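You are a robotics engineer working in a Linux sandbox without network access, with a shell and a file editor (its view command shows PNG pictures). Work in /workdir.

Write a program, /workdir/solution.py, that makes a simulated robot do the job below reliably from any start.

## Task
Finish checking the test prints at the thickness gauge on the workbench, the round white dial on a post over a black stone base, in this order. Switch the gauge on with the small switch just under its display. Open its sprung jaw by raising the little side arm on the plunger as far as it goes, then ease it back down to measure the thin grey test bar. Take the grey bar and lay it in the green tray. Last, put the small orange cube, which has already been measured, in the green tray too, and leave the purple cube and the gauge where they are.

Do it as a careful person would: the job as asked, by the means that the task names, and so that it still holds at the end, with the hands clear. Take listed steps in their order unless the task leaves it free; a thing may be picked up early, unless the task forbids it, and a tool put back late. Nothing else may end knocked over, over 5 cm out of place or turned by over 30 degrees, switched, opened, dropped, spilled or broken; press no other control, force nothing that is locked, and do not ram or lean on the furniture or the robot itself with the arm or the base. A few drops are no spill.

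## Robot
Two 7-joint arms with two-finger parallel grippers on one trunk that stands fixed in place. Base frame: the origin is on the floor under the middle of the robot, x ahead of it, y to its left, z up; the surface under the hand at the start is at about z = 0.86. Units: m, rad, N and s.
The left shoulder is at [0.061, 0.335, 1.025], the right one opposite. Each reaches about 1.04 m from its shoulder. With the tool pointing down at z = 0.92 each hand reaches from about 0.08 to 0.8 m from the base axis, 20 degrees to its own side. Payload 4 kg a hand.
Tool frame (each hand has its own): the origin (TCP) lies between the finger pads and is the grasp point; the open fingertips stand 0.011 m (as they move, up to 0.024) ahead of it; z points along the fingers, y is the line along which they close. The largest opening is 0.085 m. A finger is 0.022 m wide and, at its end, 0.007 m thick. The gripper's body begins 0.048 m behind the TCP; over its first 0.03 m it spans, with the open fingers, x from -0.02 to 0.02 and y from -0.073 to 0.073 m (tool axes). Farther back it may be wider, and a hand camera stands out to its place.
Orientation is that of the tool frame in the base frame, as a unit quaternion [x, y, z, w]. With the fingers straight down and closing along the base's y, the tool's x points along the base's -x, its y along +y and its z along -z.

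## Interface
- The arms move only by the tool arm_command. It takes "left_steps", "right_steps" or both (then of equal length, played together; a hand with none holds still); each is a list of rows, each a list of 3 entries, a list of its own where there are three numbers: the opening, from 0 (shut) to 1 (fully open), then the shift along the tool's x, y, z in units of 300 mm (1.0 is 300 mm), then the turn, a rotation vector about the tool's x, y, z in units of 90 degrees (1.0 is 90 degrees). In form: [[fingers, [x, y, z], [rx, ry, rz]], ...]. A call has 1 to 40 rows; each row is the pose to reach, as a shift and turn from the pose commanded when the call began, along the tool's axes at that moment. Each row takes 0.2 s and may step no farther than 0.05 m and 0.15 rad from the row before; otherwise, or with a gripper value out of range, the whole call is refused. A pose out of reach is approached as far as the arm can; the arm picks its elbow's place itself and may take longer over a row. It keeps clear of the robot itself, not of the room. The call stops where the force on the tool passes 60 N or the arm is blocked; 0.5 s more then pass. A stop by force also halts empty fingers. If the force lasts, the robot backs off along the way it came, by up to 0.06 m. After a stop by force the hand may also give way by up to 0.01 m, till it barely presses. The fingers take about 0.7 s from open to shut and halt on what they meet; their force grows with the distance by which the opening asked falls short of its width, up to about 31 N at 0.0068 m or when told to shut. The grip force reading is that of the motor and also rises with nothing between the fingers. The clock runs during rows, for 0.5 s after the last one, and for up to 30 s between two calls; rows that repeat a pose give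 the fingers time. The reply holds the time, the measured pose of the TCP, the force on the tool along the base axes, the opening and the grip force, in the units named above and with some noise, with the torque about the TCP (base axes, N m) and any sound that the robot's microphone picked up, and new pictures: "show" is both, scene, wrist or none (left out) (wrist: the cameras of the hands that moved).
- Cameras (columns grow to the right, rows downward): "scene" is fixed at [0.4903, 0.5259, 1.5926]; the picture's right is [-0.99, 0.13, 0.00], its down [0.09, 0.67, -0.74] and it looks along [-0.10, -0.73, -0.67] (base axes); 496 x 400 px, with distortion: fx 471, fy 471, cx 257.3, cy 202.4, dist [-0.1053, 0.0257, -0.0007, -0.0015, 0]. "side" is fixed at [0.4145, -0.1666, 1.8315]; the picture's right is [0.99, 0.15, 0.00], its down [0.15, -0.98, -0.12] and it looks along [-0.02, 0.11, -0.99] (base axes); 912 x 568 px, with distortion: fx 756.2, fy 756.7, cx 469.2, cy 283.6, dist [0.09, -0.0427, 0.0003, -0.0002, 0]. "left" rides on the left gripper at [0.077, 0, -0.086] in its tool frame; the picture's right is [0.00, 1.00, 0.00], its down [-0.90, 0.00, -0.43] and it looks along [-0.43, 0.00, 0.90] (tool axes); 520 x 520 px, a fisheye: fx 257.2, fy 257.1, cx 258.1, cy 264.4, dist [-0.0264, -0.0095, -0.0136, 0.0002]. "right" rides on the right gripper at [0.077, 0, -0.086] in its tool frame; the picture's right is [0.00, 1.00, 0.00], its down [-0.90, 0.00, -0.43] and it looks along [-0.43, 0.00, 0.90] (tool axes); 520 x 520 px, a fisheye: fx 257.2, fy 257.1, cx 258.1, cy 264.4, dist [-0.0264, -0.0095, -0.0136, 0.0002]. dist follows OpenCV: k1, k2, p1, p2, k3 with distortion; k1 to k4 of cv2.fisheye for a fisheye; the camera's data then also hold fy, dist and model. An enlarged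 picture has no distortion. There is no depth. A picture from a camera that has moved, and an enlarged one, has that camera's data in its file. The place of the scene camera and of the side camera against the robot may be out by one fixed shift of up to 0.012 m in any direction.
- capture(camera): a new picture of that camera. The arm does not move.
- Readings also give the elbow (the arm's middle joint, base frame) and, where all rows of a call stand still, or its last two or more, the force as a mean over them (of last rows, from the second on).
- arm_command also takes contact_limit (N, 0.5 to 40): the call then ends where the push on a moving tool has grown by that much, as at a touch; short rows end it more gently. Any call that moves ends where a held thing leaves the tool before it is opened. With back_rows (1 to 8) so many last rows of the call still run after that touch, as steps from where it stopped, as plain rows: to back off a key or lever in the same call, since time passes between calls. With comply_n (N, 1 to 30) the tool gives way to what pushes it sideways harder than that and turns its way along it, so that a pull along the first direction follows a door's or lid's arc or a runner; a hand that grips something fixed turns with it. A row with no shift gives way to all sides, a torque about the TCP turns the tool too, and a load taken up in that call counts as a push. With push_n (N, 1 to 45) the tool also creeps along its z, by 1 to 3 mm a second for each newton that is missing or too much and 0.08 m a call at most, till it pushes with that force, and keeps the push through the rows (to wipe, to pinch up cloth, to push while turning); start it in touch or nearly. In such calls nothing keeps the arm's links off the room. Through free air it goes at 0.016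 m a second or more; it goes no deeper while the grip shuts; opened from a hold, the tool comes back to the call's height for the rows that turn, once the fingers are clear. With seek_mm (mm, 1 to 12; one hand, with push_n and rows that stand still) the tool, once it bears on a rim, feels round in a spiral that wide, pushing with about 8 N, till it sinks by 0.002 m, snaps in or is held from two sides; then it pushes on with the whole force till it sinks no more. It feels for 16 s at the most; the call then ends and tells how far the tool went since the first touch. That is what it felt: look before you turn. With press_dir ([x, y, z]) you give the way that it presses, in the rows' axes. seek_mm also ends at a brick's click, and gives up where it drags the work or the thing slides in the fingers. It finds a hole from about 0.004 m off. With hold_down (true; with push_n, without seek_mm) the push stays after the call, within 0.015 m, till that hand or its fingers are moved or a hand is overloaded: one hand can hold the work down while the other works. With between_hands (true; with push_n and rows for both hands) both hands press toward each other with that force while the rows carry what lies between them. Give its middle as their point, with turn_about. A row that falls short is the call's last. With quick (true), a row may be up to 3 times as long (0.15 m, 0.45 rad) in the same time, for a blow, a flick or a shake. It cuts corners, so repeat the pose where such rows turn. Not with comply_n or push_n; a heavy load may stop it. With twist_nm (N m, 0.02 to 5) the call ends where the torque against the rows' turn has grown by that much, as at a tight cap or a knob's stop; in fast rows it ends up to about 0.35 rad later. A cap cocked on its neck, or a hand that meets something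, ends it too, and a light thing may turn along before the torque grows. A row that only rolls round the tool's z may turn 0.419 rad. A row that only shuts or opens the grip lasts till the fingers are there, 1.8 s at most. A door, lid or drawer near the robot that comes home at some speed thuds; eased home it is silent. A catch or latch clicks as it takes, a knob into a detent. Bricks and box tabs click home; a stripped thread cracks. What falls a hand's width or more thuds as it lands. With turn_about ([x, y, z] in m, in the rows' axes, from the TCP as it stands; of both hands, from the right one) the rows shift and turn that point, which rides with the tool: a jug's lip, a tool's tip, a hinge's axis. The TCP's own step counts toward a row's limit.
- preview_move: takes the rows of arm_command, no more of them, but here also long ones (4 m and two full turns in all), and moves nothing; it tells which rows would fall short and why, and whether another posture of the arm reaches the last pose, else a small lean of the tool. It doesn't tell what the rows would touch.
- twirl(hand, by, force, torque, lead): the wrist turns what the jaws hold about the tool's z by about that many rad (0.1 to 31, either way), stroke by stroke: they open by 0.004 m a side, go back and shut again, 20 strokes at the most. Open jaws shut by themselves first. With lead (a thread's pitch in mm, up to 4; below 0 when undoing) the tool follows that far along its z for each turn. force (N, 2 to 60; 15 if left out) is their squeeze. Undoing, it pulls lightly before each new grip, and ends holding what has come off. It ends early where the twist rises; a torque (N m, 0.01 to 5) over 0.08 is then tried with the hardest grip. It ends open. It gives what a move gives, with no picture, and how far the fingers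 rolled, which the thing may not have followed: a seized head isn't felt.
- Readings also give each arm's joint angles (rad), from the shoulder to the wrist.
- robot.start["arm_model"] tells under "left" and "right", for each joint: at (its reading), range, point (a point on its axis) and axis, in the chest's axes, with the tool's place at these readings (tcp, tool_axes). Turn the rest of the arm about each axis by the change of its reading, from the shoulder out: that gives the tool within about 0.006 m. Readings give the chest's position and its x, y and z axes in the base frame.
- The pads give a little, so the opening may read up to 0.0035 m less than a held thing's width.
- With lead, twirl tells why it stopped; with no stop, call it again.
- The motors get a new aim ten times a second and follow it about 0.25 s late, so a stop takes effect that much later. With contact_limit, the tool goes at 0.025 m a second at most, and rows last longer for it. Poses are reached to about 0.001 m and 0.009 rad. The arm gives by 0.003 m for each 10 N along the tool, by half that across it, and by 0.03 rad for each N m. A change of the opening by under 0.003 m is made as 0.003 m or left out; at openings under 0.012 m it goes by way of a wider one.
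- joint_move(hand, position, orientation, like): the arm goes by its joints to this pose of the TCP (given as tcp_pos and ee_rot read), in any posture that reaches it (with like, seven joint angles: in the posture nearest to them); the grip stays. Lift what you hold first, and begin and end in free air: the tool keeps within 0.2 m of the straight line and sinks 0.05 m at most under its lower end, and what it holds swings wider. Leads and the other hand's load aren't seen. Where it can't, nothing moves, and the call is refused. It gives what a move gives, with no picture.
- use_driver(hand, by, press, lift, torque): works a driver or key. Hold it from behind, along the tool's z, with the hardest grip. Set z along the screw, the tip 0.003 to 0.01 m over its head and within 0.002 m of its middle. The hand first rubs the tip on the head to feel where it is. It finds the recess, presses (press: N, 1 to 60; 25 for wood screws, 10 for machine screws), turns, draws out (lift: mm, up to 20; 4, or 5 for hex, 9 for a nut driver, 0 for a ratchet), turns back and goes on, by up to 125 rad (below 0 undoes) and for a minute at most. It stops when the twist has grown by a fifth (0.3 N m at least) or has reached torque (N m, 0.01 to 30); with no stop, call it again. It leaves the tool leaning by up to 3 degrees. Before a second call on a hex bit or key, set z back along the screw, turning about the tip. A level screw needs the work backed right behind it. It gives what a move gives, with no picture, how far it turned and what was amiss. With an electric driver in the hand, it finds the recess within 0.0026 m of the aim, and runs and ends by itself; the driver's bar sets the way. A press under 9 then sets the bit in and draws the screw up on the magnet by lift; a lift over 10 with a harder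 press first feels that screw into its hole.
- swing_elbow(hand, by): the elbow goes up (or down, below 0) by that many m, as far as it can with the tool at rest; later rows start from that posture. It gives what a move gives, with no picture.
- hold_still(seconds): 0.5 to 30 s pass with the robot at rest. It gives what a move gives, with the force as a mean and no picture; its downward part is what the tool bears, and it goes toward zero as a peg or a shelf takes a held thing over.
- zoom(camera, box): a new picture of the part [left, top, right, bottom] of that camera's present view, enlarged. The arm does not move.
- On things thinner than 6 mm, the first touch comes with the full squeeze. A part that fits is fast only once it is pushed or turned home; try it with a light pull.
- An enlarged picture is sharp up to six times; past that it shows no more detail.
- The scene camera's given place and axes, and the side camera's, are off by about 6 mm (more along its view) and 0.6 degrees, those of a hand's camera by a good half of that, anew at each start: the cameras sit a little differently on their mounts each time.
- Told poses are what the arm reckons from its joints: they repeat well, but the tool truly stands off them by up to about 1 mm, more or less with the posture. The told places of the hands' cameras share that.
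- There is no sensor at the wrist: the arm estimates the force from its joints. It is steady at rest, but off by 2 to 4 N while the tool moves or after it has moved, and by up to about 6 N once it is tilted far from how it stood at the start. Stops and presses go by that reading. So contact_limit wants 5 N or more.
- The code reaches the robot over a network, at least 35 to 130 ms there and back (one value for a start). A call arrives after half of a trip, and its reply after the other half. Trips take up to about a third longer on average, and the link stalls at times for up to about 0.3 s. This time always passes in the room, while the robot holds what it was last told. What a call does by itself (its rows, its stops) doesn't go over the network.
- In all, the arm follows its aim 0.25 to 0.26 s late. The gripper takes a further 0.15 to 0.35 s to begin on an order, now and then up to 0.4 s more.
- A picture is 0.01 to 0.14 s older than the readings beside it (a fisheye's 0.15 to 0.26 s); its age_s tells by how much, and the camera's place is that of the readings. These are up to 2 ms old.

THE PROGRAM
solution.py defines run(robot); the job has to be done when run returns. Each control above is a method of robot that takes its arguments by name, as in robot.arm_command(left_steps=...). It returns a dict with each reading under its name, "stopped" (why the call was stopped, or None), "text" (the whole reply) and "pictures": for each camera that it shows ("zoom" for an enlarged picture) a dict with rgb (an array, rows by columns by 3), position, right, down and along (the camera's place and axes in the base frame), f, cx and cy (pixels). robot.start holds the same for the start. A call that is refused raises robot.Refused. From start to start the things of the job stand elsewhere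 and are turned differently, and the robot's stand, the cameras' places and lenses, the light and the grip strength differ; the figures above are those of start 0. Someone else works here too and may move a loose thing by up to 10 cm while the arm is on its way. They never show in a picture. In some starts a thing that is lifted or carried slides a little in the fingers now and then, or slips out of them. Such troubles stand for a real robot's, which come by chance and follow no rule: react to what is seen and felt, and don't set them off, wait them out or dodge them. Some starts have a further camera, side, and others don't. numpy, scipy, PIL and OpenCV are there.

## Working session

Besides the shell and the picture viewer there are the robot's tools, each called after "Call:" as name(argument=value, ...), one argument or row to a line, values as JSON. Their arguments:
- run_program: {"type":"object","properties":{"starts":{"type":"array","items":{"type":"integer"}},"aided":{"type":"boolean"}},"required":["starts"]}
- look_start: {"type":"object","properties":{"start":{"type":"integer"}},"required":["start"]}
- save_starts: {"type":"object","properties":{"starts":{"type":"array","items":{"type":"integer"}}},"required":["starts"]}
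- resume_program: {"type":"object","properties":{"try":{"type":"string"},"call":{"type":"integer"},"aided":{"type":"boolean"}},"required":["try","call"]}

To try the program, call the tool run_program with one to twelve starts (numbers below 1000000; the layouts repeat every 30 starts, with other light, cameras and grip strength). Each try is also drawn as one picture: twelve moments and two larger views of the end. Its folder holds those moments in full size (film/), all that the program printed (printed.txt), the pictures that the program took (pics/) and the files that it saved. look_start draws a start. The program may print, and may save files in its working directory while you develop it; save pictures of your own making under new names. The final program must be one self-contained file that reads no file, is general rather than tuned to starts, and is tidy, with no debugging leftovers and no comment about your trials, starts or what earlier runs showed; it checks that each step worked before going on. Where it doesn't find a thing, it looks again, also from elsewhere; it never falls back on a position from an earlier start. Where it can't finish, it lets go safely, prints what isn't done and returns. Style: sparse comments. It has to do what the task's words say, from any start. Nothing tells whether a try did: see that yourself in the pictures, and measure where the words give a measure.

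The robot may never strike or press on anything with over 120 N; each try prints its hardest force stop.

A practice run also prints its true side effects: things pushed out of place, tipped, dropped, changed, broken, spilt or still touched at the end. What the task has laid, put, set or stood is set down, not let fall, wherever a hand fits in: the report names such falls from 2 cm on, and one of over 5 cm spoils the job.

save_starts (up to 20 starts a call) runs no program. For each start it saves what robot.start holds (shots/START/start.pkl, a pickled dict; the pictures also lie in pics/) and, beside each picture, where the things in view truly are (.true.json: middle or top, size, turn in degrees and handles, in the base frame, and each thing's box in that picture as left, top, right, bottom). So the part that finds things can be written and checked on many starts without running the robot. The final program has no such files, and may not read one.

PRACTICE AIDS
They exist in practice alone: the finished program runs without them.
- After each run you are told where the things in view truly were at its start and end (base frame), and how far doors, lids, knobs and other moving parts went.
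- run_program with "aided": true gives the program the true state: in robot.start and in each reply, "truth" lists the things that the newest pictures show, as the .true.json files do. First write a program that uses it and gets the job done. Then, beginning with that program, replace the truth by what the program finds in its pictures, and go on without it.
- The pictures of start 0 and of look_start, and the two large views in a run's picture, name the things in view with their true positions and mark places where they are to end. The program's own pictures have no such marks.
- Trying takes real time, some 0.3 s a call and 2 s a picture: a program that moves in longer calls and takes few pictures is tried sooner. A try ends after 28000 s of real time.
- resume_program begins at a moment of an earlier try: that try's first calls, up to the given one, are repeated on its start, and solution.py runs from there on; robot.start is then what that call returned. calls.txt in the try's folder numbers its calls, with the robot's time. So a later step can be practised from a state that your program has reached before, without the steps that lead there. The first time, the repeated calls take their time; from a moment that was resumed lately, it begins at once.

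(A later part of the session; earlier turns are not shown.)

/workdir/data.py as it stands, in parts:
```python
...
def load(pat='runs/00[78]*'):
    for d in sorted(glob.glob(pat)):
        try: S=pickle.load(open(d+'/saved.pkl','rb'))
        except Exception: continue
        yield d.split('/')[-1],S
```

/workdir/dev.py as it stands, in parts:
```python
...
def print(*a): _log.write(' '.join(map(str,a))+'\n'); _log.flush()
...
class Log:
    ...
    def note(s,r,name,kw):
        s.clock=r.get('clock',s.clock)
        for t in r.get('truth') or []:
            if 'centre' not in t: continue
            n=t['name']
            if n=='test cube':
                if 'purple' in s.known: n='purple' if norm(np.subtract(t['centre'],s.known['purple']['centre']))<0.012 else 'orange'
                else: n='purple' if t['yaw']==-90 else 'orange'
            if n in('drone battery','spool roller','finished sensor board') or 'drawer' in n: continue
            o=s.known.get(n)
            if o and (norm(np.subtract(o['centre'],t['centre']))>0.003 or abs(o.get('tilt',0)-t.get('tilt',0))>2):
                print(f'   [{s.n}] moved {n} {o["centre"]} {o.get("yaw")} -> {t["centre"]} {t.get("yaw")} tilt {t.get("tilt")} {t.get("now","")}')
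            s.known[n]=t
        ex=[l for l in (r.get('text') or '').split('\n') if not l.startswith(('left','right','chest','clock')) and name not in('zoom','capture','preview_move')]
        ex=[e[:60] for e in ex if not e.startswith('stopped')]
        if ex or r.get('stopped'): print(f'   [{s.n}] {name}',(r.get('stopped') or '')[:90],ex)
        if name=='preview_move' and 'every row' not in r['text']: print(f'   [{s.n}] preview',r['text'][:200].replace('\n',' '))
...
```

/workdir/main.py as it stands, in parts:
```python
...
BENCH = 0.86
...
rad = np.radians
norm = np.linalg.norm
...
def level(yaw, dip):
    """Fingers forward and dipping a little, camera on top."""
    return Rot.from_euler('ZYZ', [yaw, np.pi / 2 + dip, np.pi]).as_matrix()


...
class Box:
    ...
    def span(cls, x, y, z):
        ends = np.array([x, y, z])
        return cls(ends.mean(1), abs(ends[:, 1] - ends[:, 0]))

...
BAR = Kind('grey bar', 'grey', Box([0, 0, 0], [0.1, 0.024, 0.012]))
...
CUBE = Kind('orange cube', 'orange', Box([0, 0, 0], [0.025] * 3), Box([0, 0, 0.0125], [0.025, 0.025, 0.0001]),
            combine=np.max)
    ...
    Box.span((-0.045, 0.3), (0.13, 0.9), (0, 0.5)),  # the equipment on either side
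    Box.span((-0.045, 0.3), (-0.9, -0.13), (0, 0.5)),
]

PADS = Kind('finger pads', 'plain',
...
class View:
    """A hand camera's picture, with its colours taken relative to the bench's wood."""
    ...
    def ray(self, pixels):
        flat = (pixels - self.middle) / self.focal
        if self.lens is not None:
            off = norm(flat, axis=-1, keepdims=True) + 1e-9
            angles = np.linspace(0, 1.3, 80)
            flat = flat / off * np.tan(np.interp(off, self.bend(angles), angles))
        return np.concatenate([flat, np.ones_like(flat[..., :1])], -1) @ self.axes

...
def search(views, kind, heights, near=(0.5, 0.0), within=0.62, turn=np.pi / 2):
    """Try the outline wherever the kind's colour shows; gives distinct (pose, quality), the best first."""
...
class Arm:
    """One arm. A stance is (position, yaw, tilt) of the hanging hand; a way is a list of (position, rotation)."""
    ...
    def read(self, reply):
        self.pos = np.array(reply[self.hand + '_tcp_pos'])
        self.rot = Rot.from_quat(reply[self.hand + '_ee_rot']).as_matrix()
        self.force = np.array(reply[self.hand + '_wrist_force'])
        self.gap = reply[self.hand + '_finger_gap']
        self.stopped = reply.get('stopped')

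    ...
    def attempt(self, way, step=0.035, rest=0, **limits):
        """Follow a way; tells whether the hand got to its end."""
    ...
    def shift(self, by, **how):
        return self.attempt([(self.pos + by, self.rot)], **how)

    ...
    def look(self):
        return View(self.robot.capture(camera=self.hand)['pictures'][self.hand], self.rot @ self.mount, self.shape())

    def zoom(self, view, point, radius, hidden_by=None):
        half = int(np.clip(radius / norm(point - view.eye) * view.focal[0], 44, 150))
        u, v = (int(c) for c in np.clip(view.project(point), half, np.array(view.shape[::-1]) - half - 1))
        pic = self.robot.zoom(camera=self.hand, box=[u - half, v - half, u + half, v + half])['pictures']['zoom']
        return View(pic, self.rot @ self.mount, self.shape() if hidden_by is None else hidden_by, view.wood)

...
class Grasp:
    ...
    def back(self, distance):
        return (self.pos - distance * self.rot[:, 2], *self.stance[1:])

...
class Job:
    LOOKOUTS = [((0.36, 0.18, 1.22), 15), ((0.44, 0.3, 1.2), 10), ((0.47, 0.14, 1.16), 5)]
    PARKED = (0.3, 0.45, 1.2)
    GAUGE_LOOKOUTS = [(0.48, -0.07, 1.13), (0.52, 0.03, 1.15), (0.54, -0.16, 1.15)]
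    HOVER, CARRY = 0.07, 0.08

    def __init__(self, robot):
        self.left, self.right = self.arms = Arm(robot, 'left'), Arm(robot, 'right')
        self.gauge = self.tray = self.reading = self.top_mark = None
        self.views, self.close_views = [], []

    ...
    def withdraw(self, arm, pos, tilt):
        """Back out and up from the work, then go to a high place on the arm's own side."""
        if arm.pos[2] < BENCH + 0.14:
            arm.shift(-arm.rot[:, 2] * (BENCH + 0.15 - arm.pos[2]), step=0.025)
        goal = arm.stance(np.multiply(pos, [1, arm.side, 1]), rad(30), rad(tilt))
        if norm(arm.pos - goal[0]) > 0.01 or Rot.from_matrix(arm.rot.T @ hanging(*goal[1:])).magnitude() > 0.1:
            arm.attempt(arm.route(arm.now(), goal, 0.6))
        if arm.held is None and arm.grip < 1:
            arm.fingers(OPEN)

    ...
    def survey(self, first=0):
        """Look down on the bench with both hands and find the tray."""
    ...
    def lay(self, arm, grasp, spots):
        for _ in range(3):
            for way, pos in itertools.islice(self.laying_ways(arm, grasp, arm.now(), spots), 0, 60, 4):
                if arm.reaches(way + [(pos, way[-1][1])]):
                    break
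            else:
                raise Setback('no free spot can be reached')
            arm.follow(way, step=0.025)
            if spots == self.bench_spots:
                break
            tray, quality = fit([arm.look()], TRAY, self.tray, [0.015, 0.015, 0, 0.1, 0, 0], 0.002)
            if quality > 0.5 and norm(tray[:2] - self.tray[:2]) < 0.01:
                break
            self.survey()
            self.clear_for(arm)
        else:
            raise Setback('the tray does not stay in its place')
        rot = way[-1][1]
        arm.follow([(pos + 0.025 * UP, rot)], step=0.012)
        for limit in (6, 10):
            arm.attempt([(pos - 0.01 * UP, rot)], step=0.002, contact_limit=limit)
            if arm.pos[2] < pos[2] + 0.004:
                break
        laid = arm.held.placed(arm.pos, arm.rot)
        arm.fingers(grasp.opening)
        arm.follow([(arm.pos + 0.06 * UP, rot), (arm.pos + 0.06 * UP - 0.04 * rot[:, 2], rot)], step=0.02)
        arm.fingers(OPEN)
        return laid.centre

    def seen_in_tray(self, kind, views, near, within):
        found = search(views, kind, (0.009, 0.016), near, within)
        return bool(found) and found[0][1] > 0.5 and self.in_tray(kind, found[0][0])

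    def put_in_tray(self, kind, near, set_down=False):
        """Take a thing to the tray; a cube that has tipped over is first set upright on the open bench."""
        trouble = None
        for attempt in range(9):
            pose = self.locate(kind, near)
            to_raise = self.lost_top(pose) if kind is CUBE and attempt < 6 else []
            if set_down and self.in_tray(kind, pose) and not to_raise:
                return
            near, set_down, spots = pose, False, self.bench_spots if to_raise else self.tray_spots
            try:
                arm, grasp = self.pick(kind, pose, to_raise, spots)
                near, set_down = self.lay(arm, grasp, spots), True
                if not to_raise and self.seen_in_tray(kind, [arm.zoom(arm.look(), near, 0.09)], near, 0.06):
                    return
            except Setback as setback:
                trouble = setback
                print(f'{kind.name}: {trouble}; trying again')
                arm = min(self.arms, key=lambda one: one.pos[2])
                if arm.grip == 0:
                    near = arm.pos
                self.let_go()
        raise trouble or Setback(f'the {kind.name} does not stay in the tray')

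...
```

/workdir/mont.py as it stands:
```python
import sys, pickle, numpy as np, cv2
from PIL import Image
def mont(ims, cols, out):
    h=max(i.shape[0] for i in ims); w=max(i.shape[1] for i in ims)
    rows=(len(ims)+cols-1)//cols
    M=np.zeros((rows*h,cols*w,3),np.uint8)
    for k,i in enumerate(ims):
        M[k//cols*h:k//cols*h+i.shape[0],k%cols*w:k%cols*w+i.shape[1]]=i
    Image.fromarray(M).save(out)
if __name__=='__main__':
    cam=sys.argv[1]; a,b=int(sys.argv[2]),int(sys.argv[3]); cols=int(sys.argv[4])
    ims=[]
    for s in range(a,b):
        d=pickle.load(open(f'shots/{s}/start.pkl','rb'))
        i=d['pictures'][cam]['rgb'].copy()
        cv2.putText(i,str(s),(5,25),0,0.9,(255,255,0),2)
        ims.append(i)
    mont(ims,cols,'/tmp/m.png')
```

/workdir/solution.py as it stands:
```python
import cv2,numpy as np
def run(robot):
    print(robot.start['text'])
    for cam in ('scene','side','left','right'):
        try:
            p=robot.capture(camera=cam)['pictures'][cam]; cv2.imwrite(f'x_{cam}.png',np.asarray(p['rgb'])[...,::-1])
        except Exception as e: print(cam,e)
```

View /tmp/m.png

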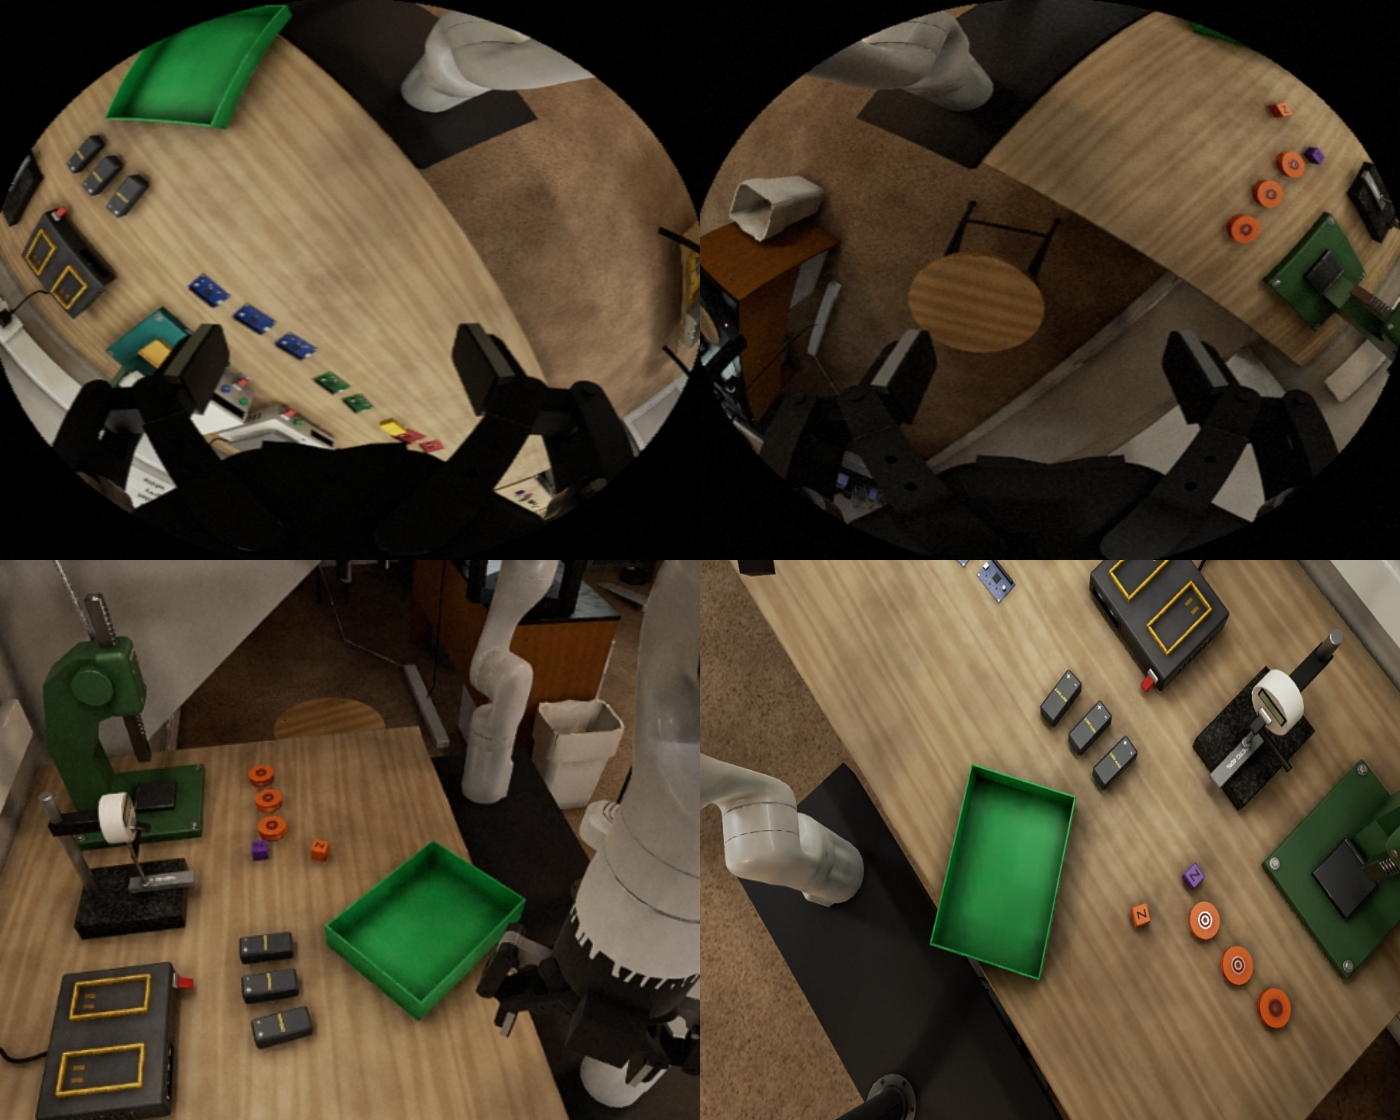

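```bash
cd /workdir && cp main.py solution.py && cat >> solution.py <<'E'
import pickle
def run(robot):
    L=Arm(robot,'left'); out=[]
    for pos,yaw,dip,like in (([0.35,0.05,1.3],-80,-20,None),([0.45,0.0,1.3],-95,-20,None),([0.45,0.05,1.3],-30,-25,None),([0.4,0.4,1.3],40,-20,None)):
        kw=dict(hand='left',position=pos,orientation=Rot.from_matrix(level(rad(yaw),rad(dip))).as_quat().tolist())
        try: r=robot.joint_move(**kw); print(r['left_joint angles'],r.get('stopped'))
        except robot.Refused as e:
            print(e); L.read(r if out else robot.start)
            L.attempt([(np.array(pos),level(rad(yaw),rad(dip)))]); print(L.pos,L.stopped)
        p=robot.capture(camera='left')['pictures']['left']; out.append(p); cv2.imwrite(f'x_{len(out)}.png',np.asarray(p['rgb'])[...,::-1])
        if len(out)==1 and 'r' not in dir(): r=robot.hold_still(seconds=0.5)
    pickle.dump(out,open('x.pkl','wb'))
E
```

```text
(no output)
```

Call:
resume_program(
  try="011_start25",
  call=64,
)

```text
start 25: the program ran to its end; ended at 130 s after 10 calls; force stops 0; side effects: none; picture: runs/013_start25/film.png
truly, at the start (base frame, m): thickness gauge power switch middle [0.688, -0.02, 1.026], turned to -24.0 degrees (shut -24.0, open 24.0); thickness gauge lifter middle [0.715, -0.041, 0.96], slid to 0.0115 (shut 0.0, open 0.05); printed test bar middle [0.691, -0.025, 0.901], turned 180.0 degrees; done tray top [0.301, 0.105, 0.863], turned 37.0 degrees; test cube middle [0.586, -0.17, 0.872], turned 50.0 degrees; done tray middle [0.301, 0.105, 0.885], turned 37.0 degrees; spool roller middle [0.516, -0.15, 0.869], turned -94.0 degrees; spool roller middle [0.519, -0.225, 0.869], turned -96.0 degrees; test cube middle [0.54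, -0.096, 0.872], turned -90.0 degrees; drone battery middle [0.538, 0.104, 0.873], turned -90.0 degrees; drone battery middle [0.536, 0.169, 0.873], turned -88.0 degrees; drone battery middle [0.524, 0.234, 0.873], turned -82.0 degrees; spool roller middle [0.53, -0.3, 0.869], turned -85.0 degrees; arbor press ram middle [0.72, -0.25, 1.123], slid to -0.0 (shut 0.0, open 0.07); drone battery charger power switch middle [0.653, 0.152, 0.883], turned to -24.0 degrees (shut -24.0, open 24.0)
truly, at the end (base frame, m): thickness gauge power switch middle [0.688, -0.02, 1.026], turned to -24.0 degrees (shut -24.0, open 24.0); thickness gauge lifter middle [0.715, -0.041, 0.96], slid to 0.0115 (shut 0.0, open 0.05); printed test bar middle [0.691, -0.025, 0.901], turned 180.0 degrees; done tray top [0.301, 0.105, 0.863], turned 37.0 degrees; test cube middle [0.439, -0.079, 0.872], turned 66.0 degrees; board test jig lever middle [0.769, 0.435, 1.199], turned to -0.0 degrees (shut 0.0, open 95.0); spool roller middle [0.53, -0.3, 0.869], turned -85.0 degrees; board test jig pin plate middle [0.721, 0.51, 1.029], slid to -0.0 (shut 0.0, open 0.07)
truly, parts that move: thickness gauge power switch turns from -24 (shut) to 24 (open) degrees: -24 at the start, -24 to -24 on the way, -24 at the end; thickness gauge lifter slides from 0 (shut) to 50 (open) mm: 11.5 at the start, 11.5 to 11.5 on the way, 11.5 at the end; arbor press ram slides from 0 (shut) to 70 (open) mm: -0 at the start, -0 to -0 on the way, -0 at the end; drone battery charger power switch turns from -24 (shut) to 24 (open) degrees: -24 at the start, -24 to -24 on the way, -24 at the end; board test jig lever turns from 0 (shut) to 95 (open) degrees: -0 at the start, -0 to -0 on the way, -0 at the end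; board test jig pin plate slides from 0 (shut) to 70 (open) mm: -0 at the start, -0 to -0 on the way, -0 at the end
it found no way there; nothing moved
[0.3508 0.0504 1.3003] None
[-0.016, 0.456, -0.152, 1.848, -1.806, 1.728, 2.292] None
[0.133, 0.166, -0.698, 2.494, -0.227, -1.527, 0.237] None
[-0.417, -0.087, -1.082, 2.527, -1.244, -1.663, 0.623] None
```

```bash
cd /workdir && python3 -c "
import cv2,glob
from mont import mont
ims=[cv2.resize(np.clip(255*(cv2.imread(f)[...,::-1]/255.)**0.7,0,255).astype('uint8'),(700,700)) for np in [__import__('numpy')] for f in sorted(glob.glob('runs/013_start25/x_*.png'))]
mont(ims,2,'/tmp/m.png')"
```

```text
(no output)
```

View /tmp/m.png

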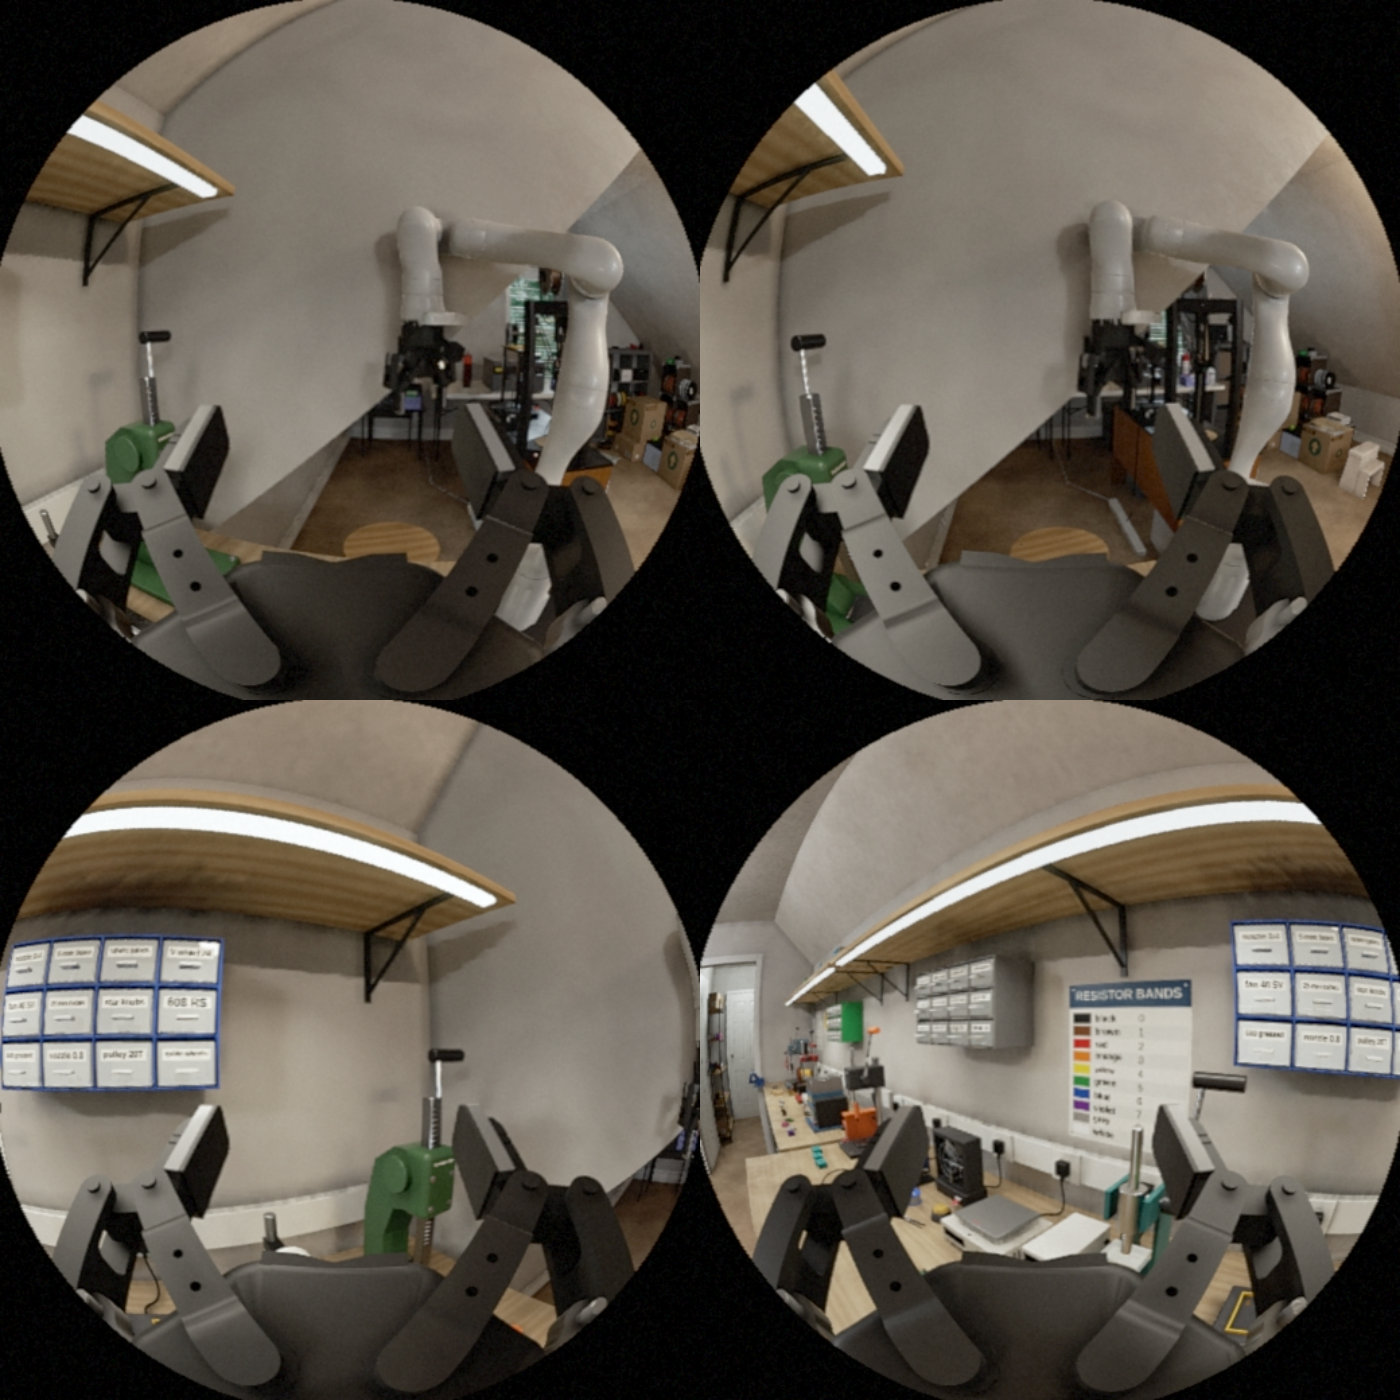

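```bash
cd /workdir && cat > /tmp/a.py <<'E'
import sys; sys.path.insert(0,'/workdir')
from main import *
import pickle
np.set_printoptions(precision=3,suppress=True,linewidth=200)
V=[View(p,np.zeros(3),[]) for p in pickle.load(open('runs/013_start25/x.pkl','rb'))]
def tri(obs):
    A=np.zeros((3,3)); b=np.zeros(3)
    for i,u,v in obs:
        d=V[i].ray(np.array([u,v])*520/700.); d/=norm(d); P=np.eye(3)-np.outer(d,d); A+=P; b+=P@V[i].eye
    return np.linalg.solve(A,b)
print('shelf corner',tri([(0,235,190),(1,203,175),(2,515,200)]))
print('lamp end',tri([(0,215,192),(1,183,171),(2,493,203)]))
print('bracket foot',tri([(0,87,285),(1,27,283),(2,368,302)]))
print('lever knob',tri([(0,155,336),(1,108,342),(2,447,355)]))
for u,v in (215,535),(290,480),(360,428),(500,295),(640,152):
    d=V[0].ray(np.array([u,v])*520/700.); print('edge',V[0].eye+d*(-0.49-V[0].eye[1])/d[1])
E
python3 /tmp/a.py
```

```text
shelf corner [ 0.661 -0.428  1.609]
lamp end [ 0.678 -0.376  1.592]
bracket foot [ 0.919 -0.268  1.428]
lever knob [ 0.778 -0.34   1.325]
edge [ 0.796 -0.49   0.8  ]
edge [ 0.57  -0.49   1.006]
edge [ 0.418 -0.49   1.137]
edge [ 0.152 -0.49   1.399]
edge [-0.345 -0.49   1.837]
```

```bash
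cd /workdir && cat > /tmp/ed.py <<'E'
s=open('main.py').read()
def rep(a,b,n=1):
    global s
    assert s.count(a)==n,(s.count(a),a)
    s=s.replace(a,b)
rep('''    Box.span((-0.045, 0.3), (-0.9, -0.13), (0, 0.5)),
''','''    Box.span((-0.045, 0.3), (-0.9, -0.13), (0, 0.5)),
    Box.span((-0.7, 0.3), (-0.9, -0.445), (0, 1)),  # the wall at the bench's end
''')
rep("PARKED = (0.3, 0.45, 1.2)","PARKED = (0.26, 0.37, 1.22)")
rep('''            arm.shift(-arm.rot[:, 2] * (BENCH + 0.15 - arm.pos[2]), step=0.025)
''','''            back = arm.pos - arm.rot[:, 2] * min(BENCH + 0.15 - arm.pos[2], self.HOVER)
            arm.attempt([(back, arm.rot), (np.r_[back[:2], BENCH + 0.15], arm.rot)], step=0.025)
''')
rep('''    def seen_in_tray(self, kind, views, near, within):
        found = search(views, kind, (0.009, 0.016), near, within)
''','''    def seen_in_tray(self, kind):
        found = search(self.views, kind, (0.009, 0.016), self.tray, 0.15)
''')
rep('''                if not to_raise and self.seen_in_tray(kind, [arm.zoom(arm.look(), near, 0.09)], near, 0.06):
                    return
''','''                if not to_raise:
                    self.survey()
                    if self.seen_in_tray(kind):
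                        return
''')
rep('''        self.survey()
        for kind in BAR, CUBE:
            if not self.seen_in_tray(kind, self.views, self.tray, 0.15):
                self.put_in_tray(kind, self.tray, set_down=True)
                self.survey()
''','''        self.survey()
        for kind in BAR, CUBE:
            if not self.seen_in_tray(kind):
                self.put_in_tray(kind, self.tray, set_down=True)
                self.survey()
''')
open('main.py','w').write(s)
d=open('dev.py').read()
d=d.replace("ex=[e[:60] for e in ex if not e.startswith('stopped')]","ex=[e[:60] for e in ex if not e.startswith(('stopped','stops so'))]")
d=d.replace("if ex or r.get('stopped'): print","if ex or r.get('stopped') and 'as much as was asked' not in r['stopped']: print")
open('dev.py','w').write(d)
E
python3 /tmp/ed.py && cat main.py dev.py > solution.py && cat > summ.sh <<'E'
#!/bin/bash
# short summary of dev logs
for d in "$@"; do echo "=== $d"; grep -E "heard|leant|stopped in|trying again|Stopped|Done|Traceback|Error|repose False|preview|^end|'left', arr|'right', arr|lost_top|   face|could not" $d/log.txt | grep -v "heard: click" | cut -c1-190; done
E
chmod +x summ.sh
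```

```text
(no output)
```

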